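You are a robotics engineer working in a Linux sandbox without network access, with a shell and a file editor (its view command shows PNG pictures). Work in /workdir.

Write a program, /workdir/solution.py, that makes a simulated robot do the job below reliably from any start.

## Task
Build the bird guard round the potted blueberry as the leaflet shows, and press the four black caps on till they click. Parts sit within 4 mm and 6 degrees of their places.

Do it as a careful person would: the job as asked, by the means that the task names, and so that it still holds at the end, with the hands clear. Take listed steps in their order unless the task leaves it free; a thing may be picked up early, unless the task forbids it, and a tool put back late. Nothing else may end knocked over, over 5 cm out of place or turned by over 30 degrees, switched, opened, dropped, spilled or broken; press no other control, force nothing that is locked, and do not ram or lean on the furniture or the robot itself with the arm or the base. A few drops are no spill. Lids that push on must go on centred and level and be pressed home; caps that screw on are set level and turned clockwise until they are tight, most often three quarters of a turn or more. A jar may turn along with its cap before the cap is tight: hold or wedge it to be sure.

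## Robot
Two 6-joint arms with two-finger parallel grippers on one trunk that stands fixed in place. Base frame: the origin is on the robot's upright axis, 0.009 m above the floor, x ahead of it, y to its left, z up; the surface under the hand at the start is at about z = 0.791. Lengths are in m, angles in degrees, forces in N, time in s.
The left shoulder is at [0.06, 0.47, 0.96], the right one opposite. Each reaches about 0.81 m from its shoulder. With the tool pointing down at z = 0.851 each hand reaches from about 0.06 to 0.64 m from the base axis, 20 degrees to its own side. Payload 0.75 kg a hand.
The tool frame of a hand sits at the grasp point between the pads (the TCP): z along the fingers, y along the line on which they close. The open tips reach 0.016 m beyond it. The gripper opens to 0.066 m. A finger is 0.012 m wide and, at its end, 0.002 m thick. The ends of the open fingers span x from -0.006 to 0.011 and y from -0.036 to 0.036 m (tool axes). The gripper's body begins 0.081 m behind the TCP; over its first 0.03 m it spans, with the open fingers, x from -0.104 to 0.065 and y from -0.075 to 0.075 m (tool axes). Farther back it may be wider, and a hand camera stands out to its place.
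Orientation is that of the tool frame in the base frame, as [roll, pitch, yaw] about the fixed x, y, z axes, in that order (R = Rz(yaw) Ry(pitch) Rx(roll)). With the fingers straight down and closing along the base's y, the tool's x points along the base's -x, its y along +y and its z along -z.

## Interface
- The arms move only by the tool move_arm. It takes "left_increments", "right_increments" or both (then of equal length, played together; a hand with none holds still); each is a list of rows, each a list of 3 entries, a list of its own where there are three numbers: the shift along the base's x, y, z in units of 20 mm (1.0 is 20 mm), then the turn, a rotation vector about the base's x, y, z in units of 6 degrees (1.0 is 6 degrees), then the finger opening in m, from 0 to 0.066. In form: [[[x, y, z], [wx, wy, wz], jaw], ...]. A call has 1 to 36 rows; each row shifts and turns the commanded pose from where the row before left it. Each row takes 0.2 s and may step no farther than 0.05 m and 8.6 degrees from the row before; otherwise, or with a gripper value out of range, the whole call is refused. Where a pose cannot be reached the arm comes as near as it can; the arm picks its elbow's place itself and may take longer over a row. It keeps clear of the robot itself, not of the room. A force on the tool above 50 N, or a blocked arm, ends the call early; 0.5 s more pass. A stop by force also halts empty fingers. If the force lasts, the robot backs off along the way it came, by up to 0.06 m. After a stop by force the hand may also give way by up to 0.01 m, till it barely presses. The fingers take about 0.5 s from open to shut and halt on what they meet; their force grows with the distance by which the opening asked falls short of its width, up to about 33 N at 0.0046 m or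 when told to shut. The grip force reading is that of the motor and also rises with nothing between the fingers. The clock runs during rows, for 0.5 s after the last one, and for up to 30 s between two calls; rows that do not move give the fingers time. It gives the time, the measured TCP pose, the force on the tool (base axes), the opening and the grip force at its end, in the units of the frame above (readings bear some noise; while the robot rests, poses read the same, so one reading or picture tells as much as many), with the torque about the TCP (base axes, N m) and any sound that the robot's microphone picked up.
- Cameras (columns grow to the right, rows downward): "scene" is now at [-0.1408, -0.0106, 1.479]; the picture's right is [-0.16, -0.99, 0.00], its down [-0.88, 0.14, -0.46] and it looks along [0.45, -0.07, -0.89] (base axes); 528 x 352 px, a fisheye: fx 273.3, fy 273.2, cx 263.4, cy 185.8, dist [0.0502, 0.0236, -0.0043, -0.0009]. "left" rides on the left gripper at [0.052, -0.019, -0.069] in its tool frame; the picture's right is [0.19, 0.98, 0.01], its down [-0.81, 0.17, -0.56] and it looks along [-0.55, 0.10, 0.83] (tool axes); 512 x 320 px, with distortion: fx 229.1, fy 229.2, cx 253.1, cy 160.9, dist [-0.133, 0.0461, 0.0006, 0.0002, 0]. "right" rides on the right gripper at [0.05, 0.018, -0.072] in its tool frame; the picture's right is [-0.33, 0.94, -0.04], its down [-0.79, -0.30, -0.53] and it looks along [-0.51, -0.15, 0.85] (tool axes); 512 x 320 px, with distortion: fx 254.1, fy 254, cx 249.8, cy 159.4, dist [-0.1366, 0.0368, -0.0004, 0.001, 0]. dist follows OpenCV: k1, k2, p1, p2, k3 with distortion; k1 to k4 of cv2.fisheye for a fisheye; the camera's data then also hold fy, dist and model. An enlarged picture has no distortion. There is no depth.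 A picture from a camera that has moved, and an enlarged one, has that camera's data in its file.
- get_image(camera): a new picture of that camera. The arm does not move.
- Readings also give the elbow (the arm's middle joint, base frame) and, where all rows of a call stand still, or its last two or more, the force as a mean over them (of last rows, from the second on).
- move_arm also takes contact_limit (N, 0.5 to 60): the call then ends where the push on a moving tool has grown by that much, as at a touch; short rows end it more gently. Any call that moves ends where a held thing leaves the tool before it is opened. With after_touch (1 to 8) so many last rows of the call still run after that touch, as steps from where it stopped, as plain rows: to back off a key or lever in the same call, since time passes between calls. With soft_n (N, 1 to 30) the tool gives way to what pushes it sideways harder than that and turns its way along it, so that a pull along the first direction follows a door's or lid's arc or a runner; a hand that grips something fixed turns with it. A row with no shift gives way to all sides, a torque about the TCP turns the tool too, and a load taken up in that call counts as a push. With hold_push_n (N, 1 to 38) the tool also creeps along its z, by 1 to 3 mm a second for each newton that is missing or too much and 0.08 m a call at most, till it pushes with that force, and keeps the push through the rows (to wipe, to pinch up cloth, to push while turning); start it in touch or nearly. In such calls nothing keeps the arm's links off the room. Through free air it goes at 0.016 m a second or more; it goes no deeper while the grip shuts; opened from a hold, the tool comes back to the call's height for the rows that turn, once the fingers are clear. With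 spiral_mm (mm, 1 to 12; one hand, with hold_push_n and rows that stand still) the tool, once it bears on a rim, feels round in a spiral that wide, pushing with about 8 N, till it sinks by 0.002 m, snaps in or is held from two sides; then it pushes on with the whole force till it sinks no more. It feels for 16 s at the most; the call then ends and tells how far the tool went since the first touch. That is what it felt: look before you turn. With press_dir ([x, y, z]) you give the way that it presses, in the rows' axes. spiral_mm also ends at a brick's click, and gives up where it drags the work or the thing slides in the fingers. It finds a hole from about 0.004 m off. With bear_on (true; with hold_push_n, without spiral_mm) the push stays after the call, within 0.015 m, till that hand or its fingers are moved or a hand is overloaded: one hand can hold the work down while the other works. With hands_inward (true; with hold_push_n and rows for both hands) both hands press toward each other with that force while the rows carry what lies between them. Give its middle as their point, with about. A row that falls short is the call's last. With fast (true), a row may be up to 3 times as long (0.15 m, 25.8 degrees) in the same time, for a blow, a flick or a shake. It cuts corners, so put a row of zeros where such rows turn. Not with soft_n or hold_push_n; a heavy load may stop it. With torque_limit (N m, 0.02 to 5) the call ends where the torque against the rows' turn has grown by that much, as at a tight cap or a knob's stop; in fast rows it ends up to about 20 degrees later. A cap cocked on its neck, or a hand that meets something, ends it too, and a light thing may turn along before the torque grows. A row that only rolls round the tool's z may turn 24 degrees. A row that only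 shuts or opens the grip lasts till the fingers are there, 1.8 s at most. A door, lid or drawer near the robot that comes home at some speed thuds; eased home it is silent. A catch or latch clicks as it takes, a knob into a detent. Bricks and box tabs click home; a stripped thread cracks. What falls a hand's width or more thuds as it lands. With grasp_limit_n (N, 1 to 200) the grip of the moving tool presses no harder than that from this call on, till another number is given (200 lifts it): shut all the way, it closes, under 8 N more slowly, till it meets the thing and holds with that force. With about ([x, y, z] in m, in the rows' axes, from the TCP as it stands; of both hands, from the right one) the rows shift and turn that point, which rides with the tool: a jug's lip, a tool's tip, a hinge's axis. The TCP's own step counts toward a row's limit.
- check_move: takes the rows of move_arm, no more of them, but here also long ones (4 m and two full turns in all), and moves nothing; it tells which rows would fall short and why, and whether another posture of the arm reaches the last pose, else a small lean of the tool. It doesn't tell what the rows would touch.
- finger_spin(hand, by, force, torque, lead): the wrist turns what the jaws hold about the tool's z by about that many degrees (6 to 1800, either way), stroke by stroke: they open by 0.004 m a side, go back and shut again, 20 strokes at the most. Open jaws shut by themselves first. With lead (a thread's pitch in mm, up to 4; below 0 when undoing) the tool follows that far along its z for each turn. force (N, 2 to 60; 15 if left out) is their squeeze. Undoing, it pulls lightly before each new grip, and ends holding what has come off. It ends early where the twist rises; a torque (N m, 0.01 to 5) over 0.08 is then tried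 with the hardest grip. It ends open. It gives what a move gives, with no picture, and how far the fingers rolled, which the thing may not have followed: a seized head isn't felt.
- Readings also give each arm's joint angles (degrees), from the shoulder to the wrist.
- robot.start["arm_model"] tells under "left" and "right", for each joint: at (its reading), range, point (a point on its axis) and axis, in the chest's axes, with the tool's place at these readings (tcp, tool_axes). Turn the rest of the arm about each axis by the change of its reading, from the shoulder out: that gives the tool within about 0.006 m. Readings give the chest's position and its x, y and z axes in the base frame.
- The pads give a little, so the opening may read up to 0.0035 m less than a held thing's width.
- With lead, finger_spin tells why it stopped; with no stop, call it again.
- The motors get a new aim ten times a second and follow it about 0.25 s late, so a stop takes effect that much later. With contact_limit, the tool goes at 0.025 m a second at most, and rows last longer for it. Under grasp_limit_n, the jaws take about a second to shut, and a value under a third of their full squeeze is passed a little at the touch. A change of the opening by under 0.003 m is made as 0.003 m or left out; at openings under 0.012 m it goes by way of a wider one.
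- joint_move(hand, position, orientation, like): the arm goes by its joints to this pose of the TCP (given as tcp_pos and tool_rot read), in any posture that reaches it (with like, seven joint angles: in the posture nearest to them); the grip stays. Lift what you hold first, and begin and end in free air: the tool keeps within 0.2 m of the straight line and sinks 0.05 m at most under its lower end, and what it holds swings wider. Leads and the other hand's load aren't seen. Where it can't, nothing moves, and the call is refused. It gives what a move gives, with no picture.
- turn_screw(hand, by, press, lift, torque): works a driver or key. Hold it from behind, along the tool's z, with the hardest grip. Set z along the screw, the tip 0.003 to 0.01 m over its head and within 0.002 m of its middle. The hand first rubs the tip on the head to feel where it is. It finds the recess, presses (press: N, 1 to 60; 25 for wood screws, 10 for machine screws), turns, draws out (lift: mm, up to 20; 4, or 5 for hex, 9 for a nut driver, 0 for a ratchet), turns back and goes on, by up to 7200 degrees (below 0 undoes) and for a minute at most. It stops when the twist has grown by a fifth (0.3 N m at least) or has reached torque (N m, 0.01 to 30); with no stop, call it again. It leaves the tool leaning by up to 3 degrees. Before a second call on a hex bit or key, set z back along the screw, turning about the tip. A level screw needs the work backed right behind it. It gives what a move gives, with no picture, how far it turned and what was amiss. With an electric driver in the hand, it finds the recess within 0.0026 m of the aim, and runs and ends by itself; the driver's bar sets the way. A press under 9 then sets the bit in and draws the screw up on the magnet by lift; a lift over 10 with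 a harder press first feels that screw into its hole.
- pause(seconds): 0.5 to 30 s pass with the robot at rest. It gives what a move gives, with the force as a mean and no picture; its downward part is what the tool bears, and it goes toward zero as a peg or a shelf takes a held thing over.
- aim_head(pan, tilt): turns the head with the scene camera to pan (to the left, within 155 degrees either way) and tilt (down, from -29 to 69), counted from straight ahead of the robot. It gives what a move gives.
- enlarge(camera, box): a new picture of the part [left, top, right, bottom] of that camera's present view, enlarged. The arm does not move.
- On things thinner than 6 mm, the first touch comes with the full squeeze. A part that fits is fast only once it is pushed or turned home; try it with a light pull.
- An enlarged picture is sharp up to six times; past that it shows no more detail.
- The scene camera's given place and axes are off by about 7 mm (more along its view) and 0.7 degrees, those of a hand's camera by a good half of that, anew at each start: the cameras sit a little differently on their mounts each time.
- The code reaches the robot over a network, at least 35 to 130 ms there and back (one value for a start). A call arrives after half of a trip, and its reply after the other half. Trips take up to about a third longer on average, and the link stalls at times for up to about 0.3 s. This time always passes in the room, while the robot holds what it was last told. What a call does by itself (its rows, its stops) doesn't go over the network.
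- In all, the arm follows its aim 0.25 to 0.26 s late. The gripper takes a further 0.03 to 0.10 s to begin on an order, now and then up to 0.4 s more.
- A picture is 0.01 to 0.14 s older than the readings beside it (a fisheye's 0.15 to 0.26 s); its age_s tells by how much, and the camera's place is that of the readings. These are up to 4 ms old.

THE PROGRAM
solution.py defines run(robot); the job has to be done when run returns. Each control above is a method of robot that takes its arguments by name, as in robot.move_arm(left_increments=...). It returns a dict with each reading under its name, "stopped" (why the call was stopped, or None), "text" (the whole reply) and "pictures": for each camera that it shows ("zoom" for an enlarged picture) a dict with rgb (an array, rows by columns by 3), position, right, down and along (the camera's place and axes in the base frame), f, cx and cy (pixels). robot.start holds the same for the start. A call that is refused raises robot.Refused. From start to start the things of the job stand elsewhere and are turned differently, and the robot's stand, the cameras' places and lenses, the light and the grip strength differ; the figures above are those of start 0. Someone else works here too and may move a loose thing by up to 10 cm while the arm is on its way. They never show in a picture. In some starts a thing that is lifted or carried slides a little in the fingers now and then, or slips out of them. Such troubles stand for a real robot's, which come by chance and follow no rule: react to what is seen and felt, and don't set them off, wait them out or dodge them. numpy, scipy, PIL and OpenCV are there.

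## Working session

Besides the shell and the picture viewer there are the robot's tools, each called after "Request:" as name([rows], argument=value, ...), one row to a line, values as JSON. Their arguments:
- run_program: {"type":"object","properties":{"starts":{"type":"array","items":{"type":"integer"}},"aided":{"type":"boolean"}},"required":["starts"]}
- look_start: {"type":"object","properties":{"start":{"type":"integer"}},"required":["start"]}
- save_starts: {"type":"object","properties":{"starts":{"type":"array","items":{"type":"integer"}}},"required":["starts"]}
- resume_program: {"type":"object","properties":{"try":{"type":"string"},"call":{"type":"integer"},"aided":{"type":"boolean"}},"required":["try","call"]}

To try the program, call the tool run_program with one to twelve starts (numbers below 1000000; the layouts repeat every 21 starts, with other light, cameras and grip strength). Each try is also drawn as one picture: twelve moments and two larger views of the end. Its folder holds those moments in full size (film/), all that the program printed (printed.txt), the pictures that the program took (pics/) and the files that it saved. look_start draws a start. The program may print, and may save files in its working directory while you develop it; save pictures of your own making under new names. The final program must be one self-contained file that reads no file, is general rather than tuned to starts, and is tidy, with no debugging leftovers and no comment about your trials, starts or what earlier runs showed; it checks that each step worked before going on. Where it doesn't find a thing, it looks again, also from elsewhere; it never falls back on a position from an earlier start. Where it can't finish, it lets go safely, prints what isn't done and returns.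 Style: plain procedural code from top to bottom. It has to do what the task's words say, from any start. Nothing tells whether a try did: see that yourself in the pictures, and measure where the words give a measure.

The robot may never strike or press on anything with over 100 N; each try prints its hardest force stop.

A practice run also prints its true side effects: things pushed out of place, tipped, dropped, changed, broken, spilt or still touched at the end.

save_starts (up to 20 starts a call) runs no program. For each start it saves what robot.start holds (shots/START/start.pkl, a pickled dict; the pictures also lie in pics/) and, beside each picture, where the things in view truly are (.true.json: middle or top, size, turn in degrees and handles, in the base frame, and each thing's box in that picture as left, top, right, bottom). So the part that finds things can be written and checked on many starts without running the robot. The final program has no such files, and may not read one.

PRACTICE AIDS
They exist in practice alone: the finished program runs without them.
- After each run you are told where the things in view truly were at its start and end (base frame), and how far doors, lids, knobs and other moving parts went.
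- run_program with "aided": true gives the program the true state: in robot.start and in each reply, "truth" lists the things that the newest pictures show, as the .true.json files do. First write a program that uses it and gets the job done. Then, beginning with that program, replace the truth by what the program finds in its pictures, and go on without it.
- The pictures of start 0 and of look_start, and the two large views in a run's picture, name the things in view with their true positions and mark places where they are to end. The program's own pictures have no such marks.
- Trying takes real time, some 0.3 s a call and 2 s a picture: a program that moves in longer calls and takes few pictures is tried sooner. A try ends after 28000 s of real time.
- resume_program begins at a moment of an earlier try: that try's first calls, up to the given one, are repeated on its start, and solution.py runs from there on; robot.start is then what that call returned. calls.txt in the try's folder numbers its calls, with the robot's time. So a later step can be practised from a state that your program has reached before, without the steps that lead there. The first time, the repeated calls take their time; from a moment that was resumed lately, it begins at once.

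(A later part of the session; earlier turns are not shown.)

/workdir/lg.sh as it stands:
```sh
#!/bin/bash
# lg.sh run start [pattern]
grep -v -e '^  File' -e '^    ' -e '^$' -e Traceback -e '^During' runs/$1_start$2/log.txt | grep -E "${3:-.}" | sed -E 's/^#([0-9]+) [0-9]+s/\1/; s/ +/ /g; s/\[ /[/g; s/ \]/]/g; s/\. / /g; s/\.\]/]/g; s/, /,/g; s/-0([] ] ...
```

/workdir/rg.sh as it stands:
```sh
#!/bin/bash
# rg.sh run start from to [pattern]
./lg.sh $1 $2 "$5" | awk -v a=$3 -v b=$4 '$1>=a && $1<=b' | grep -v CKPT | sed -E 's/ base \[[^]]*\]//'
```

Request:
run_program(starts=[67,70,57,71,80,72,73,74,77,79,81,83], aided=true)

```text
start 67: the program ran to its end; ended at 925 s after 612 calls; force stops 0; side effects: none; picture: runs/025_start67/film.png
truly, at the start (base frame, m): grooved post middle [0.601, 0.34, 0.91], turned 90.0 degrees; mesh panel middle [0.608, 0.223, 0.886], turned -90.0 degrees; grooved post middle [0.53, 0.34, 0.91], turned 90.0 degrees; mesh panel middle [0.559, 0.223, 0.886], turned -90.0 degrees; grooved post middle [0.459, 0.34, 0.91], turned -86.0 degrees; mesh panel middle [0.51, 0.222, 0.886], turned -90.0 degrees; grooved post middle [0.388, 0.339, 0.91], turned 90.0 degrees; mesh panel middle [0.457, 0.222, 0.886], turned -90.0 degrees; little saucer middle [0.39, -0.112, 0.824], turned -90.0 degrees; potted blueberry middle [0.389, -0.221, 0.89], turned -90.0 degrees; mesh roof middle [0.542, -0.221, 0.831], turned -90.0 degrees; bird scarer middle [0.56, -0.097, 0.852], turned -90.0 degrees; post cap middle [0.458, 0.404, 0.815], turned -76.0 degrees; post cap middle [0.684, 0.324, 0.815], turned -133.0 degrees; post cap middle [0.397, 0.379, 0.814], turned 20.0 degrees; guard board middle [0.489, 0.025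, 0.819], turned -90.0 degrees
truly, at the end (base frame, m): grooved post middle [0.42, 0.102, 0.916], turned -171.0 degrees; mesh panel middle [0.431, 0.031, 0.918], turned -82.0 degrees; grooved post middle [0.561, 0.122, 0.916], turned 98.0 degrees; mesh panel middle [0.571, 0.053, 0.918], turned -82.0 degrees; grooved post middle [0.44, -0.039, 0.916], turned -82.0 degrees; mesh panel middle [0.511, -0.029, 0.918], turned -172.0 degrees; grooved post middle [0.581, -0.018, 0.916], turned -82.0 degrees; mesh panel middle [0.491, 0.112, 0.918], turned 8.0 degrees; little saucer middle [0.5, 0.041, 0.829], turned -63.0 degrees; potted blueberry middle [0.5, 0.042, 0.9], turned -45.0 degrees; mesh roof middle [0.502, 0.042, 1.007], turned 8.0 degrees; bird scarer middle [0.502, 0.043, 1.034], turned -82.0 degrees; post cap middle [0.581, -0.018, 1.013], turned 102.0 degrees; post cap middle [0.44, -0.039, 1.013], turned 113.0 degrees; post cap middle [0.42, 0.102, 1.013], turned -133.0 degrees; post cap middle [0.561, 0.122, 1.013], turned -103.0 degrees
The bird guard is built, and all four caps have clicked.

start 70: the program ran to its end; ended at 911 s after 649 calls; force stops 0; side effects: none; picture: runs/025_start70/film.png
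truly, at the start (base frame, m): grooved post middle [0.568, 0.324, 0.907], turned 88.0 degrees; mesh panel middle [0.568, 0.204, 0.882], turned -92.0 degrees; grooved post middle [0.496, 0.327, 0.907], turned -92.0 degrees; mesh panel middle [0.518, 0.206, 0.882], turned -92.0 degrees; grooved post middle [0.423, 0.33, 0.907], turned 91.0 degrees; mesh panel middle [0.468, 0.208, 0.882], turned -92.0 degrees; grooved post middle [0.351, 0.333, 0.907], turned 88.0 degrees; mesh panel middle [0.417, 0.21, 0.882], turned -92.0 degrees; little saucer middle [0.332, -0.128, 0.818], turned -92.0 degrees; potted blueberry middle [0.288, -0.318, 0.886], turned 113.0 degrees; mesh roof middle [0.482, -0.246, 0.825], turned -92.0 degrees; bird scarer middle [0.506, -0.121, 0.847], turned -92.0 degrees; post cap middle [0.271, 0.321, 0.809], turned 44.0 degrees; post cap middle [0.254, 0.146, 0.808], turned -112.0 degrees; bottle cap middle [0.375, 0.73, 1.117], turned -116.0 degrees; full water bottle middle [0.375, 0.73, 0.959], turned -116.0 degrees
truly, at the end (base frame, m): grooved post middle [0.517, 0.098, 0.913], turned 95.0 degrees; mesh panel middle [0.524, 0.026, 0.914], turned -85.0 degrees; grooved post middle [0.53, -0.046, 0.913], turned -85.0 degrees; mesh panel middle [0.459, -0.054, 0.914], turned -175.0 degrees; grooved post middle [0.386, -0.06, 0.913], turned 95.0 degrees; grooved post middle [0.372, 0.085, 0.913], turned -174.0 degrees; mesh panel middle [0.38, 0.013, 0.914], turned -85.0 degrees; little saucer middle [0.451, 0.019, 0.824], turned -160.0 degrees; potted blueberry middle [0.452, 0.02, 0.896], turned 168.0 degrees; mesh roof middle [0.45, 0.018, 1.005], turned 5.0 degrees; bird scarer middle [0.45, 0.018, 1.033], turned -86.0 degrees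; post cap middle [0.372, 0.085, 1.012], turned 44.0 degrees; post cap middle [0.517, 0.098, 1.012], turned 85.0 degrees; post cap middle [0.53, -0.047, 1.012], turned -136.0 degrees; post cap middle [0.386, -0.06, 1.012], turned -58.0 degrees; bottle cap middle [0.375, 0.73, 1.117], turned -116.0 degrees
truly, parts that move: small spray bottle trigger turns from 0 (shut) to 20 (open) degrees: -0 at the start, -0 to -0 on the way, -0 at the end
Setback: the cap has turned in the fingers.
The bird guard is built, and all four caps have clicked.

start 57: the program ran to its end; ended at 956 s after 629 calls; force stops 0; side effects: none; picture: runs/025_start57/film.png
truly, at the start (base frame, m): grooved post middle [0.526, 0.231, 0.902], turned 86.0 degrees; mesh panel middle [0.532, 0.109, 0.877], turned -91.0 degrees; grooved post middle [0.453, 0.232, 0.902], turned 89.0 degrees; mesh panel middle [0.481, 0.11, 0.877], turned -91.0 degrees; grooved post middle [0.379, 0.233, 0.902], turned 89.0 degrees; mesh panel middle [0.43, 0.111, 0.877], turned -91.0 degrees; grooved post middle [0.306, 0.233, 0.902], turned 89.0 degrees; mesh panel middle [0.375, 0.111, 0.877], turned -91.0 degrees; little saucer middle [0.3, -0.233, 0.812], turned -91.0 degrees; potted blueberry middle [0.29, -0.41, 0.881], turned -119.0 degrees; mesh roof middle [0.455, -0.348, 0.82], turned -91.0 degrees; bird scarer middle [0.476, -0.221, 0.841], turned -91.0 degrees; post cap middle [0.262, 0.031, 0.816], turned 57.0 degrees; post cap middle [0.537, 0.298, 0.803], turned -130.0 degrees; post cap middle [0.326, 0.036, 0.816], turned 79.0 degrees; post cap middle [0.22, -0.048, 0.803], turned 106.0 degrees
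truly, at the end (base frame, m): grooved post middle [0.371, -0.019, 0.908], turned 179.0 degrees; mesh panel middle [0.446, -0.02, 0.91], turned 0.0 degrees; grooved post middle [0.369, -0.165, 0.908], turned -1.0 degrees; mesh panel middle [0.371, -0.093, 0.91], turned -91.0 degrees; grooved post middle [0.516, -0.168, 0.908], turned -1.0 degrees; mesh panel middle [0.516, -0.094, 0.91], turned -91.0 degrees; grooved post middle [0.518, -0.021, 0.908], turned 89.0 degrees; mesh panel middle [0.443, -0.166, 0.91], turned 179.0 degrees; little saucer middle [0.444, -0.093, 0.818], turned -122.0 degrees; potted blueberry middle [0.44, -0.093, 0.891], turned -49.0 degrees; mesh roof middle [0.442, -0.093, 1.002], turned -1.0 degrees; bird scarer middle [0.443, -0.093, 1.029], turned -93.0 degrees; post cap middle [0.518, -0.021, 1.008], turned 99.0 degrees; post cap middle [0.371, -0.019, 1.008], turned -170.0 degrees; post cap middle [0.369, -0.165, 1.008], turned 138.0 degrees; post cap middle [0.516, -0.168, 1.008], turned -112.0 degrees
The bird guard is built, and all four caps have clicked.

start 71: the simulator could not run this start; take another

start 80: the simulator could not run this start; take another

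start 72: the simulator could not run this start; take another

start 73: the simulator could not run this start; take another

start 74: the program ran to its end; ended at 978 s after 631 calls; force stops 0; side effects: none; picture: runs/025_start74/film.png
truly, at the start (base frame, m): grooved post middle [0.61, 0.157, 0.918], turned 88.0 degrees; mesh panel middle [0.613, 0.036, 0.893], turned -92.0 degrees; grooved post middle [0.538, 0.16, 0.918], turned 88.0 degrees; mesh panel middle [0.56, 0.039, 0.893], turned -92.0 degrees; grooved post middle [0.465, 0.163, 0.918], turned 88.0 degrees; mesh panel middle [0.512, 0.041, 0.893], turned -92.0 degrees; grooved post middle [0.392, 0.166, 0.918], turned 88.0 degrees; mesh panel middle [0.461, 0.043, 0.893], turned -92.0 degrees; little saucer middle [0.373, -0.297, 0.829], turned -92.0 degrees; potted blueberry middle [0.366, -0.408, 0.898], turned -92.0 degrees; mesh roof middle [0.523, -0.415, 0.837], turned -92.0 degrees; bird scarer middle [0.315, -0.056, 0.846], turned 178.0 degrees; post cap middle [0.427, 0.047, 0.833], turned 142.0 degrees; post cap middle [0.291, -0.234, 0.82], turned 175.0 degrees; post cap middle [0.378, -0.063, 0.833], turned 150.0 degrees; post cap middle [0.312, 0.071, 0.824], turned 145.0 degrees
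truly, at the end (base frame, m): grooved post middle [0.426, -0.09, 0.924], turned 81.0 degrees; mesh panel middle [0.415, -0.162, 0.926], turned -99.0 degrees; grooved post middle [0.403, -0.234, 0.924], turned -9.0 degrees; mesh panel middle [0.499, -0.103, 0.926], turned 171.0 degrees; grooved post middle [0.547, -0.257, 0.924], turned 81.0 degrees; mesh panel middle [0.559, -0.184, 0.926], turned -99.0 degrees; grooved post middle [0.57, -0.113, 0.924], turned 81.0 degrees; mesh panel middle [0.475, -0.245, 0.926], turned 171.0 degrees; little saucer middle [0.486, -0.174, 0.835], turned -93.0 degrees; potted blueberry middle [0.485, -0.174, 0.907], turned -41.0 degrees; mesh roof middle [0.488, -0.174, 1.018], turned -9.0 degrees; bird scarer middle [0.488, -0.174, 1.045], turned 138.0 degrees; post cap middle [0.403, -0.234, 1.024], turned 153.0 degrees; post cap middle [0.547, -0.257, 1.024], turned -69.0 degrees; post cap middle [0.426, -0.09, 1.024], turned 153.0 degrees; post cap middle [0.57, -0.113, 1.024], turned 165.0 degrees
Setback: the cap has turned in the fingers.
The bird guard is built, and all four caps have clicked.

start 77: the program ran to its end; ended at 1115 s after 767 calls; force stops 0; side effects: none; picture: runs/025_start77/film.png
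truly, at the start (base frame, m): grooved post middle [0.618, 0.21, 0.917], turned 90.0 degrees; mesh panel middle [0.62, 0.091, 0.893], turned -90.0 degrees; grooved post middle [0.546, 0.21, 0.917], turned 90.0 degrees; mesh panel middle [0.57, 0.091, 0.893], turned -90.0 degrees; grooved post middle [0.474, 0.21, 0.917], turned 90.0 degrees; mesh panel middle [0.521, 0.091, 0.893], turned -90.0 degrees; grooved post middle [0.402, 0.211, 0.917], turned 90.0 degrees; mesh panel middle [0.471, 0.092, 0.893], turned -90.0 degrees; little saucer middle [0.4, -0.246, 0.83], turned -90.0 degrees; potted blueberry middle [0.398, -0.356, 0.897], turned -90.0 degrees; mesh roof middle [0.553, -0.357, 0.837], turned -90.0 degrees; bird scarer middle [0.573, -0.233, 0.858], turned -90.0 degrees; post cap middle [0.384, 0.037, 0.833], turned 65.0 degrees; post cap middle [0.673, 0.15, 0.82], turned 92.0 degrees; post cap middle [0.316, 0.026, 0.821], turned 103.0 degrees; post cap middle [0.353, 0.339, 0.821], turned 135.0 degrees
truly, at the end (base frame, m): grooved post middle [0.472, -0.016, 0.923], turned 75.0 degrees; mesh panel middle [0.454, -0.085, 0.925], turned -105.0 degrees; grooved post middle [0.435, -0.155, 0.923], turned -15.0 degrees; mesh panel middle [0.592, -0.123, 0.925], turned -105.0 degrees; grooved post middle [0.573, -0.192, 0.923], turned -15.0 degrees; mesh panel middle [0.505, -0.174, 0.925], turned 165.0 degrees; grooved post middle [0.61, -0.053, 0.923], turned -15.0 degrees; mesh panel middle [0.541, -0.033, 0.925], turned -15.0 degrees; little saucer middle [0.524, -0.104, 0.835], turned -13.0 degrees; potted blueberry middle [0.521, -0.104, 0.907], turned -45.0 degrees; mesh roof middle [0.522, -0.102, 1.015], turned -105.0 degrees; bird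 scarer middle [0.522, -0.103, 1.042], turned -107.0 degrees; post cap middle [0.61, -0.053, 1.021], turned -107.0 degrees; post cap middle [0.472, -0.016, 1.021], turned 72.0 degrees; post cap middle [0.573, -0.192, 1.021], turned 88.0 degrees; post cap middle [0.435, -0.155, 1.021], turned 79.0 degrees
The bird guard is built, and all four caps have clicked.

start 79: the program ran to its end; ended at 919 s after 647 calls; force stops 0; side effects: none; picture: runs/025_start79/film.png
truly, at the start (base frame, m): grooved post middle [0.633, 0.267, 0.903], turned 84.0 degrees; mesh panel middle [0.623, 0.153, 0.879], turned -96.0 degrees; grooved post middle [0.564, 0.275, 0.903], turned 175.0 degrees; mesh panel middle [0.575, 0.158, 0.879], turned -96.0 degrees; grooved post middle [0.495, 0.282, 0.903], turned -99.0 degrees; mesh panel middle [0.531, 0.163, 0.879], turned -96.0 degrees; grooved post middle [0.426, 0.29, 0.903], turned 84.0 degrees; mesh panel middle [0.48, 0.169, 0.879], turned -96.0 degrees; little saucer middle [0.378, -0.149, 0.819], turned -96.0 degrees; potted blueberry middle [0.348, -0.329, 0.884], turned 16.0 degrees; mesh roof middle [0.513, -0.271, 0.826], turned -96.0 degrees; bird scarer middle [0.545, -0.153, 0.846], turned -96.0 degrees; post cap middle [0.411, 0.345, 0.81], turned 168.0 degrees; post cap middle [0.575, 0.363, 0.81], turned -90.0 degrees; post cap middle [0.336, 0.241, 0.81], turned 140.0 degrees; post cap middle [0.317, 0.051, 0.81], turned 169.0 degrees
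truly, at the end (base frame, m): grooved post middle [0.451, 0.052, 0.909], turned 75.0 degrees; mesh panel middle [0.432, -0.014, 0.911], turned -106.0 degrees; grooved post middle [0.547, -0.119, 0.909], turned 165.0 degrees; mesh panel middle [0.518, 0.034, 0.911], turned -15.0 degrees; grooved post middle [0.413, -0.081, 0.909], turned -15.0 degrees; mesh panel middle [0.481, -0.1, 0.911], turned 165.0 degrees; grooved post middle [0.584, 0.015, 0.909], turned 74.0 degrees; mesh panel middle [0.565, -0.051, 0.911], turned -106.0 degrees; little saucer middle [0.498, -0.033, 0.824], turned -40.0 degrees; potted blueberry middle [0.5, -0.034, 0.893], turned 71.0 degrees; mesh roof middle [0.5, -0.033, 0.998], turned -16.0 degrees; bird scarer middle [0.5, -0.033, 1.024], turned -107.0 degrees; post cap middle [0.413, -0.081, 1.004], turned 164.0 degrees; post cap middle [0.451, 0.052, 1.004], turned 174.0 degrees; post cap middle [0.584, 0.015, 1.004], turned -132.0 degrees; post cap middle [0.547, -0.119, 1.004], turned -138.0 degrees
Setback: the cap has turned in the fingers.
The bird guard is built, and all four caps have clicked.

start 81: the program ran to its end; ended at 1029 s after 663 calls; force stops 0; side effects: none; picture: runs/025_start81/film.png
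truly, at the start (base frame, m): grooved post middle [0.553, 0.229, 0.913], turned 91.0 degrees; mesh panel middle [0.559, 0.112, 0.889], turned -89.0 degrees; grooved post middle [0.482, 0.228, 0.913], turned 91.0 degrees; mesh panel middle [0.51, 0.111, 0.889], turned -89.0 degrees; grooved post middle [0.411, 0.226, 0.913], turned 91.0 degrees; mesh panel middle [0.46, 0.11, 0.889], turned -89.0 degrees; grooved post middle [0.34, 0.224, 0.913], turned 91.0 degrees; mesh panel middle [0.411, 0.109, 0.889], turned -89.0 degrees; little saucer middle [0.301, 0.029, 0.827], turned 50.0 degrees; potted blueberry middle [0.353, -0.335, 0.893], turned -89.0 degrees; mesh roof middle [0.506, -0.331, 0.834], turned -89.0 degrees; bird scarer middle [0.521, -0.208, 0.855], turned -89.0 degrees; post cap middle [0.4, 0.302, 0.818], turned -115.0 degrees; post cap middle [0.299, 0.233, 0.83], turned -41.0 degrees; post cap middle [0.273, -0.056, 0.818], turned -69.0 degrees; post cap middle [0.624, 0.089, 0.818], turned -77.0 degrees
truly, at the end (base frame, m): grooved post middle [0.528, -0.173, 0.919], turned 91.0 degrees; mesh panel middle [0.384, -0.105, 0.921], turned -89.0 degrees; grooved post middle [0.383, -0.035, 0.919], turned 1.0 degrees; mesh panel middle [0.453, -0.032, 0.921], turned -179.0 degrees; grooved post middle [0.386, -0.176, 0.919], turned 1.0 degrees; mesh panel middle [0.526, -0.102, 0.921], turned -89.0 degrees; grooved post middle [0.524, -0.031, 0.919], turned 1.0 degrees; mesh panel middle [0.457, -0.174, 0.921], turned -179.0 degrees; little saucer middle [0.456, -0.104, 0.833], turned 2.0 degrees; potted blueberry middle [0.454, -0.104, 0.903], turned -38.0 degrees; mesh roof middle [0.456, -0.105, 1.01], turned -89.0 degrees; bird scarer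 middle [0.456, -0.105, 1.036], turned -91.0 degrees; post cap middle [0.528, -0.173, 1.016], turned -84.0 degrees; post cap middle [0.524, -0.031, 1.016], turned 111.0 degrees; post cap middle [0.386, -0.176, 1.016], turned -163.0 degrees; post cap middle [0.383, -0.035, 1.016], turned -9.0 degrees
Setback: the saucer is not seen where it should be.
The bird guard is built, and all four caps have clicked.

start 83: the program ran to its end; ended at 1073 s after 709 calls; force stops 1, the hardest at 50 N; side effects: none; picture: runs/025_start83/film.png
truly, at the start (base frame, m): grooved post middle [0.605, 0.15, 0.898], turned -91.0 degrees; mesh panel middle [0.599, 0.035, 0.874], turned -95.0 degrees; grooved post middle [0.535, 0.156, 0.898], turned 85.0 degrees; mesh panel middle [0.551, 0.039, 0.874], turned -95.0 degrees; grooved post middle [0.466, 0.161, 0.898], turned 85.0 degrees; mesh panel middle [0.494, 0.034, 0.874], turned -97.0 degrees; grooved post middle [0.396, 0.167, 0.898], turned 85.0 degrees; mesh panel middle [0.454, 0.047, 0.874], turned -95.0 degrees; little saucer middle [0.361, -0.275, 0.813], turned -95.0 degrees; potted blueberry middle [0.352, -0.381, 0.878], turned -95.0 degrees; mesh roof middle [0.501, -0.394, 0.82], turned -95.0 degrees; bird scarer middle [0.529, -0.275, 0.84], turned -95.0 degrees; post cap middle [0.611, 0.196, 0.804], turned -161.0 degrees; post cap middle [0.541, 0.253, 0.804], turned -164.0 degrees; post cap middle [0.302, -0.017, 0.804], turned 125.0 degrees; post cap middle [0.412, 0.011, 0.816], turned -127.0 degrees
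truly, at the end (base frame, m): grooved post middle [0.442, -0.075, 0.903], turned 175.0 degrees; mesh panel middle [0.437, -0.146, 0.905], turned -94.0 degrees; grooved post middle [0.431, -0.214, 0.903], turned -5.0 degrees; mesh panel middle [0.512, -0.08, 0.905], turned 175.0 degrees; grooved post middle [0.57, -0.226, 0.903], turned -95.0 degrees; mesh panel middle [0.576, -0.157, 0.905], turned -95.0 degrees; grooved post middle [0.581, -0.087, 0.903], turned 85.0 degrees; mesh panel middle [0.501, -0.22, 0.905], turned 175.0 degrees; little saucer middle [0.506, -0.152, 0.818], turned 21.0 degrees; potted blueberry middle [0.505, -0.154, 0.887], turned -39.0 degrees; mesh roof middle [0.507, -0.149, 0.993], turned -5.0 degrees; bird scarer middle [0.506, -0.149, 1.019], turned -95.0 degrees; post cap middle [0.442, -0.075, 0.999], turned 127.0 degrees; post cap middle [0.431, -0.214, 0.999], turned 104.0 degrees; post cap middle [0.581, -0.087, 0.999], turned -10.0 degrees; post cap middle [0.57, -0.226, 0.999], turned -107.0 degrees
Setback: the right arm was stopped (stopped in row 8 (right hand): the force on the tool passed its limit at 50 N (the readings are from after the stop) (hand on the other arm); the commanded pose is now the measured one).
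The bird guard is built, and all four caps have clicked.
```

```bash
cd /workdir; ls; wc -l src/*; ./lg.sh 025 83 '!!|SETBACK' | head -30
```

```text
__pycache__
cal4.pkl
calx4.pkl
capf0.pkl
capf1.pkl
capg.pkl
capr0.pkl
capr1.pkl
caps_019.pkl
capset0.pkl
capset1.pkl
cl.py
dev.py
devlib.py
ed.py
exp1.py
exp2.py
exp3.py
exp4.py
exp5.py
exp6.py
exp7.py
gb.py
kin.py
lay.py
lev.pkl
lg.sh
mk.sh
mont.py
mot0.py
off.py
old
pics
rg.sh
runs
scarer_views.pkl
sh.py
shots
solution.py
src
start0
t1.py
t10.py
t11.py
t12.py
t12b.py
t13.py
t14.py
t15.py
t16.py
t17.py
t18.py
t19.py
t2.py
t20.py
t21.py
t22.py
t23.py
t24.py
t25.py
t26.py
t27.py
t28.py
t29.py
t3.py
t30.py
t31.py
t32.py
t33.py
t34.py
t35.py
t36.py
t37.py
t38.py
t39.py
t4.py
t40.py
t41.py
t42.py
t43.py
t44.py
t45.py
t46.py
t47.py
t48.py
t49.py
t5.py
t50.py
t51.py
t52.py
t53.py
t54.py
t55.py
t56.py
t57.py
t58.py
t59.py
t6.py
t60.py
t61.py
t62.py
t63.py
t64.py
t65.py
t66.py
t67.py
t68.py
t69.py
t7.py
t70.py
t71.py
t72.py
t73.py
t74.py
t75.py
t8.py
t9.py
tr.py
truth.py
v
vis.py
   162 src/a_geometry.py
   160 src/b_shapes.py
   299 src/c_vision.py
   278 src/d_motion.py
   404 src/e_survey.py
   301 src/f_plan.py
   396 src/g_skills.py
   153 src/h_main.py
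  2153 total
314 !! stopped in row 8 (right hand): the force on the tool passed its limit at 50 N (the readings are from after the stop) (hand on the other arm); t
314 SETBACK the right arm was stopped (stopped in row 8 (right hand): the force on the tool passed its limit at 50 N (the readings are from after the 
546 !! None ['heard: snap']
588 !! None ['heard: snap']
640 !! None ['heard: snap']
672 !! None ['heard: snap']
```

```bash
cd /workdir; cat src/d_motion.py
```

```text
# ---------------------------------------------------------------- driving the arms

OPEN = 0.066
REST = np.array([0, -42, 92, 0, 100, 0.0])
SAG = np.array([0, 0.18, 0.12, 0.7, 0.4, 0])  # degrees that a joint hangs below its command per N m
GIVE = np.array([0, 0.21, 0.22, 0.7, 0.5, 0])  # and that its command must lead it per N m of a push


def friction(hand, q):
    """By how many degrees each joint stops short of its command."""
    return np.array([0.08, 0.15 + 0.1 * abs(gravity_torques(hand, q)[1]), 0.3, 0.15, 0.15, 0.02])


def reading_error(hand, q):
    """True joint angles less their readings."""
    return arms[hand]['offsets'] + arms[hand]['flex'] * gravity_torques(hand, q)


def read_pose(reply, hand):
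    T = shift(*reply[hand + '_tcp_pos'])
    T[:3, :3] = Rotation.from_euler('xyz', reply[hand + '_tool_rot'], degrees=True).as_matrix()
    return T


def as_read(hand):
    """Turns a pose of the truly mounted arm into one as the robot reckons it."""
    return shift(*shoulder(hand)) @ inv(arms[hand]['shoulder'])


def take_readings(reply):
    state['reply'] = reply
    for hand, arm in arms.items():
        arm['read'] = inverse(hand, inv(as_read(hand)) @ read_pose(reply, hand))
        arm['q'] = arm['read'] + reading_error(hand, arm['read'])
        arm['width'] = reply[hand + '_gripper_width']
        arm['slipped'] |= f'({hand} hand): the held thing left' in str(reply.get('stopped'))
        if arm['held']:
            arm['held']['pose'] = tool_pose(hand) @ inv(arm['grip'])


def tool_pose(hand):
    return forward(hand, arms[hand]['q'])


def resting_command(hand):
    """The joint command that would hold the arm where it is, were there no friction."""
    q = arms[hand]['read']
    return q - SAG * gravity_torques(hand, q)


def send(hand, commands, **options):
    """Move through these joint commands, a row for each."""
    arm, rows = arms[hand], []
    poses = as_read(hand) @ forward(hand, [arm['command'], *commands])
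    for A, B in zip(poses, poses[1:]):
        step = between(A, B)
        n = int(max(np.linalg.norm(step[:3]) / 0.049, np.degrees(np.linalg.norm(step[3:])) / 8.5)) + 1
        rows += [[(step[:3] / n / 0.02).tolist(), (np.degrees(step[3:]) / n / 6).tolist(), float(arm['jaw'])]] * n
    arm['command'] = commands[-1]
    for i in range(0, len(rows), 36):
        reply = state['robot'].move_arm(**{hand + '_increments': rows[i:i + 36]}, **options)
        take_readings(reply)
        state['clicks'] += any(sound in str(reply.get('heard')) for sound in ('click', 'snap'))
        if reply['stopped'] or 'out of reach' in reply['text']:
            arm['command'] = arm['read'] if reply['stopped'] else resting_command(hand)
            raise Setback(f"the {hand} arm was stopped ({reply['stopped'] or 'out of reach'})")


def drive(hand, path, free=True):
    """Follow true joint angles, allowing for sag and friction. In free air, learn from where the arm ends up."""
    arm, commands = arms[hand], []
    last = arm['q'] if free else arm['aim']
    lead = np.clip(arm['command'] - resting_command(hand), -friction(hand, last), friction(hand, last)) \
        if free else arm['lead']
    for q in path:
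        moving = np.abs(q - last) > 0.06
        lead = np.where(moving, friction(hand, q) * np.sign(q - last), lead)
        last = np.where(moving, q, last)
        read = q - reading_error(hand, q)
        commands.append(read - SAG * gravity_torques(hand, read) + lead)
    arm['aim'], arm['lead'] = path[-1], lead
    send(hand, commands)
    if free:
        arm['command'] = arm['command'] + 0.5 * np.clip(arm['q'] - path[-1], -1.5, 1.5)


def straight(hand, poses, step):
    """Joint angles along straight lines from the first tool pose through the others."""
    way = []
    for A, B in zip(poses, poses[1:]):
        d = between(A, B)
        n = int(max(np.linalg.norm(d[:3]), 0.15 * np.linalg.norm(d[3:])) / step) + 1
        way += [nudge(A, d * (i + 1) / n) for i in range(n)]
    path = inverse(hand, np.array(way))
    if path[:, 2].min() < 17 or path[:, 4].min() < 6 or np.abs(np.diff([arms[hand]['q'], *path], axis=0)).max() > 60:
        raise Setback(f'the {hand} arm cannot go straight there')
    return path


def glide(hand, *poses, step=0.008):
    drive(hand, straight(hand, [tool_pose(hand), *poses], step))


def feel(hand, *poses, step=0.003):
    """Glide on from the last aim while in touch with something."""
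    drive(hand, straight(hand, [forward(hand, arms[hand]['aim']), *poses], step), free=False)


def settle(hand, pose, within, point=(0, 0, 0), height=0.002):
    """Correct the tool's pose till this point of it is within that distance sideways and that height."""
    for _ in range(5):
        miss = apply(tool_pose(hand), point) - apply(pose, point)
        if np.linalg.norm(miss[:2]) < within and abs(miss[Z]) < height \
                and np.linalg.norm(between(tool_pose(hand), pose)[3:]) < 0.005 + 10 * within:
            return
        glide(hand, shift(z=miss[Z] * (abs(miss[Z]) < height)) @ pose)


def set_jaw(hand, opening, **options):
    arms[hand].update(jaw=min(opening, OPEN), slipped=False)
    send(hand, [arms[hand]['command']], **options)


# ---------------------------------------------------------------- keeping clear

def gripper_things(hand, tool, opening):
    finger = shift(y=opening / 2)
    return [{'kind': kind, 'pose': pose, 'hand': hand} for kind, pose in
            (('finger', tool @ finger), ('finger', tool @ np.diag([1, -1, 1, 1]) @ finger), (hand, tool))]


def arm_things(hand, q=None, opening=None):
    _, fore, _, tool = links(hand, arms[hand]['q'] if q is None else q)
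    return gripper_things(hand, tool, arms[hand]['width'] if opening is None else opening) \
        + [{'kind': 'forearm', 'pose': fore, 'hand': hand}]


def cloud(group):
    return np.vstack([body(t) for t in group])


def barrier(group):
    return (np.array([middle_of(t) for t in group], np.float32),
            np.array([shapes[t['kind']]['radius'] for t in group]), [walls([t]) for t in group])


def surroundings(*left_out):
    return without(things, *left_out) + state['room'] + [dict(state['board'], kind='kit')] * state['keep high']


def gap(points, obstacles, enough=0.03):
    """The least distance from the points to a barrier, or enough if it is more."""
    middles, radii, solids = obstacles
    points = np.float32(points)
    near = (points ** 2).sum(1)[:, None] - 2 * points @ middles.T + (middles ** 2).sum(1) < (radii + enough) ** 2
    for i in np.flatnonzero(near.any(0)):
        planes, first = solids[i]
        distances = points[near[:, i]] @ planes[:, :3].T + planes[:, 3]
        enough = min(enough, np.maximum.reduceat(distances, first, axis=1).min())
    return enough


def stride(hand, a, b):
    """Roughly how far the hand travels between two postures."""
    poses = forward(hand, np.linspace(a, b, 5))
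    marks = poses[:, :3] @ np.array([[0, 0, 0, 1], [0.25, 0, 0, 1], [0, 0.25, 0, 1], [0, 0, -0.25, 1]]).T
    return np.linalg.norm(np.diff(marks, axis=0), axis=1).sum(0).max() + 1e-6


def levelled(hand, q):
    """The posture, changed so that a held plant stays upright."""
    arm = arms[hand]
    if not arm['held'] or arm['held']['kind'] != 'plant':
        return q
    tool = forward(hand, q)
    up = (tool @ inv(arm['grip']))[:3, Z]
    return inverse(hand, nudge(tool, [0, 0, 0, *unit(np.cross(up, [0, 0, 1])) * np.arccos(min(up[Z], 1))]))


def branch(hand, q, toward, boldness):
    """A random posture near this one, but higher."""
    if chance.random() < 0.4:
        return inverse(hand, shift(*chance.uniform(0, 0.2 * boldness) * chance.normal([0, 0, 1], 0.4)) @ forward(hand, q))
    q = q + chance.uniform(0, boldness, 6) * (toward - q)
    up = chance.uniform(0, 50 * boldness)
    bend = up * chance.uniform(-0.2, 1.5)
    return q + [0, -up, bend, 0, (up - bend) * np.cos(np.radians(q[3])), 0]


def route(hand, goal):
    """Postures that lead to the goal clear of everything, or None."""
    arm = arms[hand]
    held, start = arm['held'], arm['q']
    obstacles = barrier(surroundings(held) + arm_things(OTHER[hand]))

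    def room(q):
        level = levelled(hand, q)
        moving = arm_things(hand, level, max(arm['width'], arm['jaw']))
        if held:
            moving.append({'kind': held['kind'], 'pose': moving[2]['pose'] @ inv(arm['grip'])})
        return gap(cloud(moving), obstacles) if np.abs(level - q).max() < 8 or strain(level) < 0.9 else -1

    ends = [(forward(hand, q)[:3, 3], room(q) - 0.002) for q in (start, goal)]

    def clear(a, b):
        for q in chance.permutation(np.linspace(a, b, int(stride(hand, a, b) / 0.015) + 2)):
            tcp = forward(hand, q)[:3, 3]
            if room(q) < min(margin, *(free + 6 * margin * np.linalg.norm(tcp - end) for end, free in ends)):
                return False
        return True

    trees = [[start]], [[goal]]
    for attempt in range(1200 * (ends[1][1] > -0.004)):
        margin = 0.02 - 0.012 * attempt / 1200
        own, others = trees[attempt % 2], trees[1 - attempt % 2]
        way = own[int(len(own) * chance.random() ** 2)]
        if attempt:
            way = way + [branch(hand, way[-1], others[0][0], min(1, 0.2 + attempt / 200))]
            if strain(way[-1]) > 5 or not clear(*way[-2:]):
                continue
            own.append(way)
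        onward = min(others, key=lambda other: np.abs((other[-1] - way[-1]) * [1, 3, 2, 1, 1, 0.5]).sum())
        if clear(way[-1], onward[-1]):
            way = (way + onward[::-1])[::1 - 2 * (attempt % 2)]
            for i in [*range(1, len(way) - 1)] * 3:
                tighter = (way[i - 1] + 2 * way[i] + way[i + 1]) / 4
                if clear(way[i - 1], tighter) and clear(tighter, way[i + 1]):
                    way[i] = tighter
            return way
    return None


def travel(hand, goal, opening=None):
    """Go to a posture by a clear way; the other arm makes room if need be."""
    arm, other = arms[hand], OTHER[hand]
    if opening is not None:
        arm['jaw'] = opening
    way = route(hand, goal)
    if way is None and goal is not REST and not arms[other]['held']:
        rest(other)
        way = route(hand, goal)
    if way is None:
        raise Setback(f'the {hand} arm finds no clear way')
    reached = np.cumsum([0] + [stride(hand, a, b) for a, b in zip(way, way[1:])])
    rows = int(reached[-1] / (0.026 if arm['held'] else 0.034)) + 3
    pace = np.minimum(np.minimum(np.arange(rows) + 1, np.arange(rows, 0, -1)), 3)
    progress = np.cumsum(pace) / pace.sum() * reached[-1]
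    path = np.transpose([np.interp(progress, reached, joint) for joint in np.transpose(way)])
    drive(hand, [levelled(hand, q) for q in path])


def rest(hand):
    if np.abs(arms[hand]['q'] - REST).max() > 8:
        travel(hand, REST)


def viewpoints(hand, target, headings, tilts, distances, rolls=(0,)):
    """Postures in which the hand's camera sees the target past the fingers."""
    mount = arms[hand]['mount']
    bearing, tilt, distance, roll = grid(headings, tilts, distances, rolls)
    sight = shift(*target) @ turn(Z, bearing) @ turn(Y, 180 - tilt) @ turn(Z, roll) @ shift(z=-distance)
    postures = inverse(hand, sight @ turn(Y, lean(mount) - 15) @ shift(*-mount[:3, 3]))
    return postures[strain(postures) < 0.5]


def look(points, cameras=('scene', 'left', 'right'), margin=0.015):
    """Enlarged views of the points from those cameras that see enough of them."""
    views = []
    for camera in cameras:
        eye = camera_pose(camera)[:3, 3]
        if np.mean(hidden(eye, points, blockers())) < 0.94 \
                and (camera == 'scene' or np.linalg.norm(points.mean(0) - eye) < 0.5):
            views.append(snap(camera, points[~hidden(eye, points, arm_things('left') + arm_things('right'))], margin))
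    return [view for view in views if view]


def blockers(*left_out):
    return without(things, *left_out) + arm_things('left') + arm_things('right')
```

```bash
cd /workdir; W=220 ./rg.sh 025 83 296 322; ls runs/025* | head -30; cat src/b_shapes.py
```

```text
299 match post slr 0.76 [-0.4 0 -0.3 0 0.3 0.2] 
299 to seat [-0.2 0 -12.9 0.2 -0.4 -0.5] err [6.8 -1.1 0.5] lean 0.5/0
306 match post slr 0.72 [0.3 0.1 0.3 0 0 0.5] 
306 to seat [-0.2 -0.2 -0.2 -0.1 0 -0.6] err [7.2 -0.3 0.9] lean 0.1/0
306 plan right seat 2.7 grip [0 -3.7 138.4] t65 [[37,47,61,72,45,-91],[14,38,64,68,68,-93]]
309 match panel sr 0.76 [0 0.4 -0.1 -0.2 -1.9 0.1] err [6.1 -0.7 0.6] lean 1.9/2
314 !! stopped in row 8 (right hand): the force on the tool passed its limit at 50 N (the readings are from after the stop) (hand on the other arm); the commanded pose is now the measured one []
314 SETBACK the right arm was stopped (stopped in row 8 (right hand): the force on the tool passed its limit at 50 N (the readings are from after the stop) (hand on the other arm); the commanded pose is now the measured 
322 survey ro70 pa88 pa82 pa87 pa81 sc77 ca95 ca94 ca87 ca83
322 plan left hand over 3.3 grip [0 -20.8 139] t55 [[28,38,71,60,59,-95],[53,20,70,40,49,-53]]
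runs/025_start57:
cal.pkl
calls.pkl
calls.txt
ck
film
film.png
log.txt
o
pics
printed.txt
solution.py

runs/025_start67:
cal.pkl
calls.pkl
calls.txt
ck
film
film.png
log.txt
o
pics
printed.txt
solution.py

runs/025_start70:
cal.pkl
calls.pkl
calls.txt
# ---------------------------------------------------------------- shapes (drawn in mm)

BASE_TOP, BASE_FLOOR, PITCH = 31, 5, 70
POST_SHOULDER, POST_TOP, POST_HALF = 168, 188.5, 11.1
PANEL_HALF, PANEL_TOP = 64, 140.3
SAUCER_FLOOR, ROOF_PLATE, ROOF_BOSS = 3.5, 5, 31.5
BOARD_THICK, HOLDER_TOP, RAIL_HALF = 12, 20.2, 51
HOLDERS = {'post': [(-98.2 + 70 * i, 309.8) for i in range(4)],  # fixed to the board, from its middle
           'panel': [(-29.4 + 48.6 * i, 194) for i in range(4)],
           'scarer': [(69.7, -121)]}


def line(a, b, step=5):
    """Edge samples, each a point and a direction."""
    a, b = np.array(a, float), np.array(b, float)
    n = max(1, round(np.linalg.norm(b - a) / step))
    return np.hstack([a + (b - a) * (np.arange(n)[:, None] + 0.5) / n, np.tile(unit(b - a), (n, 1))])


def rectangle(x, y, z, half_x, half_y, step=5):
    P = [(x + i * half_x, y + j * half_y, z) for i, j in ((1, 1), (-1, 1), (-1, -1), (1, -1))]
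    return np.vstack([line(P[i - 1], P[i], step) for i in range(4)])


def square(centre, z, half, step=5):
    return rectangle(centre, centre, z, half, half, step)


def arc(centre, z, radius, angles):
    c, s = np.cos(angles), np.sin(angles)
    return np.c_[centre + radius * c, centre + radius * s, z + 0 * c, -s, c, 0 * c]


def circle(centre, z, radius, n):
    return arc(centre, z, radius, np.arange(n) * 2 * np.pi / n)


def fourfold(*edges):
    pairs = np.vstack(edges).reshape(-1, 3)
    return np.vstack([apply(turn(Z, a), pairs).reshape(-1, 6) for a in (0, 90, 180, 270)])


def block(xs, ys, zs):
    return np.transpose(grid(xs, ys, zs)).astype(float)


def lathe(profile, angles=range(0, 360, 30)):
    return np.vstack([apply(turn(Z, a), [(r, 0, z) for r, z in profile]) for a in angles])


def skin(hull, step):
    """Points all over a convex hull's surface, about a step apart."""
    points = []
    for corners in hull.points[hull.simplices]:
        n = int(2 * np.ptp(corners, axis=0).max() / step) + 1
        i, j = np.triu_indices(n + 1)
        points.append(np.c_[i, j - i, n - j] @ corners / n)
    points = np.vstack(points)
    points = points[np.argsort(-np.linalg.norm(points - hull.points.mean(0), axis=1))]
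    first = np.unique(np.floor((points - hull.points.mean(0)) / step), axis=0, return_index=True)[1]
    return points[first]


def shape(scale, solids, edges=(), profiles=(), step=10):
    """Convex solids given by their corners, sharp edges, and profiles of surfaces that are round about z."""
    hulls = [ConvexHull(np.asarray(corners) * scale) for corners in solids]
    points = np.vstack([skin(h, step * scale) for h in hulls])
    middle = (points.min(0) + points.max(0)) / 2
    return {'planes': [np.unique(h.equations.round(6), axis=0) for h in hulls],
            'corners': [h.points for h in hulls],
            'skin': points, 'middle': middle, 'radius': np.linalg.norm(points - middle, axis=1).max(),
            'edges': np.vstack([np.zeros((0, 6)), *edges]) * [scale, scale, scale, 1, 1, 1],
            'profiles': [np.array(p) * scale for p in profiles]}


def draw_kit(scale):
    """The kit's shapes, with scale metres to a drawn millimetre."""
    state['scale'] = scale
    shapes['base'] = shape(
        scale, [apply(turn(Z, a), block((54.2, 89.7), (-89.7, 89.7), (0, BASE_TOP))) for a in (0, 90, 180, 270)]
        + [block((-55, 55), (-55, 55), (0, BASE_FLOOR))],
        [square(0, 0, 89.7, 7), square(0, BASE_TOP, 89.7), square(0, BASE_TOP, 54.2), square(0, BASE_FLOOR, 54.2, 7),
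         fourfold(square(PITCH, BASE_TOP, 11.4, 3)), circle(0, 10, 39.7, 36)], step=18)

    h, top = POST_HALF, POST_SHOULDER
    pin = [(4.2, top), (4.2, 185), (2.3, POST_TOP)]
    shapes['post'] = shape(
        scale, [block((-h, h), (-h, h), (0, top)), lathe(pin, range(0, 360, 45))],
        [fourfold(line((h, h, 0), (h, h, top), 7), line((h, 2.7, 0), (h, 2.7, top - 4), 12),
                  line((2.7, h, 0), (2.7, h, top - 4), 12), square((h + 4.4) / 2, top, (h - 4.4) / 2, 2.3),
                  square((h + 2.7) / 2, 0, (h - 2.7) / 2, 2)), circle(0, POST_TOP, 2.3, 8)], [pin])
    shapes['pin'] = shape(scale, [lathe(pin, range(0, 360, 45))], [circle(0, POST_TOP, 2.3, 8)], [pin])

    w, top = PANEL_HALF, PANEL_TOP
    bars = [((w, 0), (w, top), 5), ((-w, 0), (-w, top), 5), ((-w, top), (w, top), 4), ((-w, 0), (w, 0), 6),
            ((w - 8.4, 10), (w - 8.4, top - 10), 9), ((8.4 - w, 10), (8.4 - w, top - 10), 9),
            ((9 - w, top - 9.2), (w - 9, top - 9.2), 8), ((9 - w, 9.2), (w - 9, 9.2), 9)]
    shapes['panel'] = shape(scale, [block((-1.9, 1.9), (-w, w), (0, top))],
                            [line((x, *a), (x, *b), step) for x in (-1.9, 1.9) for a, b, step in bars], step=12)

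    boss = [(10.2, ROOF_PLATE), (10.2, ROOF_BOSS)]
    shapes['roof'] = shape(
        scale, [block((-84.2, 84.2), (-84.2, 84.2), (0, ROOF_PLATE)), lathe(boss)],
        [square(0, 0, 84.2, 7), square(0, ROOF_PLATE, 84.2, 6), circle(0, ROOF_BOSS, 10.2, 20),
         circle(0, ROOF_BOSS, 5.4, 14), fourfold(circle(PITCH, ROOF_PLATE, 5.9, 12), square(30, ROOF_PLATE, 21.5, 9))],
        [boss], step=14)

    wall = [(29.5, 0), (34, 17.8), (32.9, 17.8), (27.6, SAUCER_FLOOR)]
    shapes['saucer'] = shape(
        scale, [lathe(wall, (a, a + 24)) for a in range(0, 360, 24)] + [lathe([(29.5, 0), (29.5, SAUCER_FLOOR)])],
        [circle(0, 0, 29.5, 40), circle(0, 17.8, 34, 60), circle(0, 17.8, 32.2, 30), circle(0, 4.4, 27, 30)])

    body, collar = [(20.3, 0), (25.2, 47.7)], [(26.9, 47.7), (26.9, 56)]
    crown = [(14, 98), (31, 112), (31, 136), (14, 150)]
    shapes['plant'] = shape(
        scale, [lathe(body), lathe(collar), lathe(crown, range(0, 360, 45)), block((-3, 3), (-3, 3), (56, 100))],
        [circle(0, 0, 20.3, 40), circle(0, 56, 26.9, 48), circle(0, 56, 24.9, 30)], [body, collar])

    stem, kite = [(2.9, 0), (2.9, 73)], [(4, -0.8, 0), (21.8, -13.9, 0), (26.4, 0.2, 0), (18.3, 10.3, 0)]
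    vanes = [apply(shift(z=66.6) @ turn(Z, a) @ turn(X, 29), kite) for a in range(46, 360, 60)]
    shapes['scarer'] = shape(
        scale, [lathe(stem)] + [np.vstack([vane, vane - [0, 0, 0.8]]) for vane in vanes],
        [circle(0, 0, 2.9, 12)] + [line(vane[i - 1], vane[i], 3.5) for vane in vanes for i in range(4)], [stem], step=7)

    neck = [(10.1, 0), (10.1, 17)]
    knob = [(10.1, 17), (12.8, 21), (11.4, 25.4), (8.4, 28.9), (4.6, 31.2), (0.5, 32)]
    shapes['cap'] = shape(scale, [lathe(neck), lathe(knob)], [circle(0, 0, 10.1, 28)], [neck, knob], step=6)

    solids = [block((-149.8, 149.8), (-330.7, 330.7), (-BOARD_THICK, 0))]
    edges = [rectangle(0, 0, z, 149.8, 330.7, 10) for z in (0, -BOARD_THICK)]
    for kind, half_x, half_y in (('post', 18.7, 18.7), ('panel', 9, RAIL_HALF), ('scarer', 10, 10)):
        for x, y in HOLDERS[kind]:
            solids.append(block((x - half_x, x + half_x), (y - half_y, y + half_y), (0, HOLDER_TOP)))
            edges += [rectangle(x, y, z, half_x, half_y, 3) for z in (0, HOLDER_TOP)] * (kind == 'post')
    shapes['board'] = shape(scale, solids, edges, step=60)

    # Seen from the board: the room that the loose parts may take up.
    shapes['kit'] = shape(scale, [block((-225, 295), (-440, 440), (0, 152)), block((-225, 295), (196, 440), (0, 201))],
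                          step=300)

    # Seen from the board: the bench, and the room kept for the leaflet and for what stands behind and beside it.
    leaflet = np.vstack([block((162, 600), (-430, 82), [-12]), block((205, 600), (-430, 82), [270])])
    shapes['bench'] = shape(scale, [block((-230, 900), (-900, 900), (-200, -BOARD_THICK)), leaflet,
                                    block((280, 900), (-900, 900), (-12, 400)), block((-190, 900), (445, 900), (-12, 65)),
                                    block((-190, 900), (540, 900), (-12, 325)),
                                    block((-190, 900), (-900, -425), (-12, 325))], step=300)


def draw_robot():
    shapes['finger'] = shape(0.001, [np.vstack([block((-3, 11), (0, 2.5), [16]), block((-27, 30), (0, 28), [-50]),
                                                block((-22, 22), (0, 30), [-62])])], step=8)
    shapes['forearm'] = shape(0.001, [block((0, 315), (-30, 30), (-26, 26))], step=26)
    for hand in SIDE:
        cube = apply(arms[hand]['mount'], block((-9, 9), (-9, 9), (-22, -4)) / 1000) * 1000
        shapes[hand] = shape(0.001, [block((-20, 20), (-75, 75), (-104, -64)), cube,
                                     block((-108, -60), (-22, 22), (-135, -88)),
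                                     block((-62, -20), (-18, 18), (-133, -86)),
                                     block((-28, 28), (-32, 32), (-215, -104))], step=16)
    shapes['stand'] = shape(0.001, [block((-300, 190), (-600, 600), (500, 850)),
                                    block((-300, -40), (-100, 100), (850, 1600))], step=300)
```

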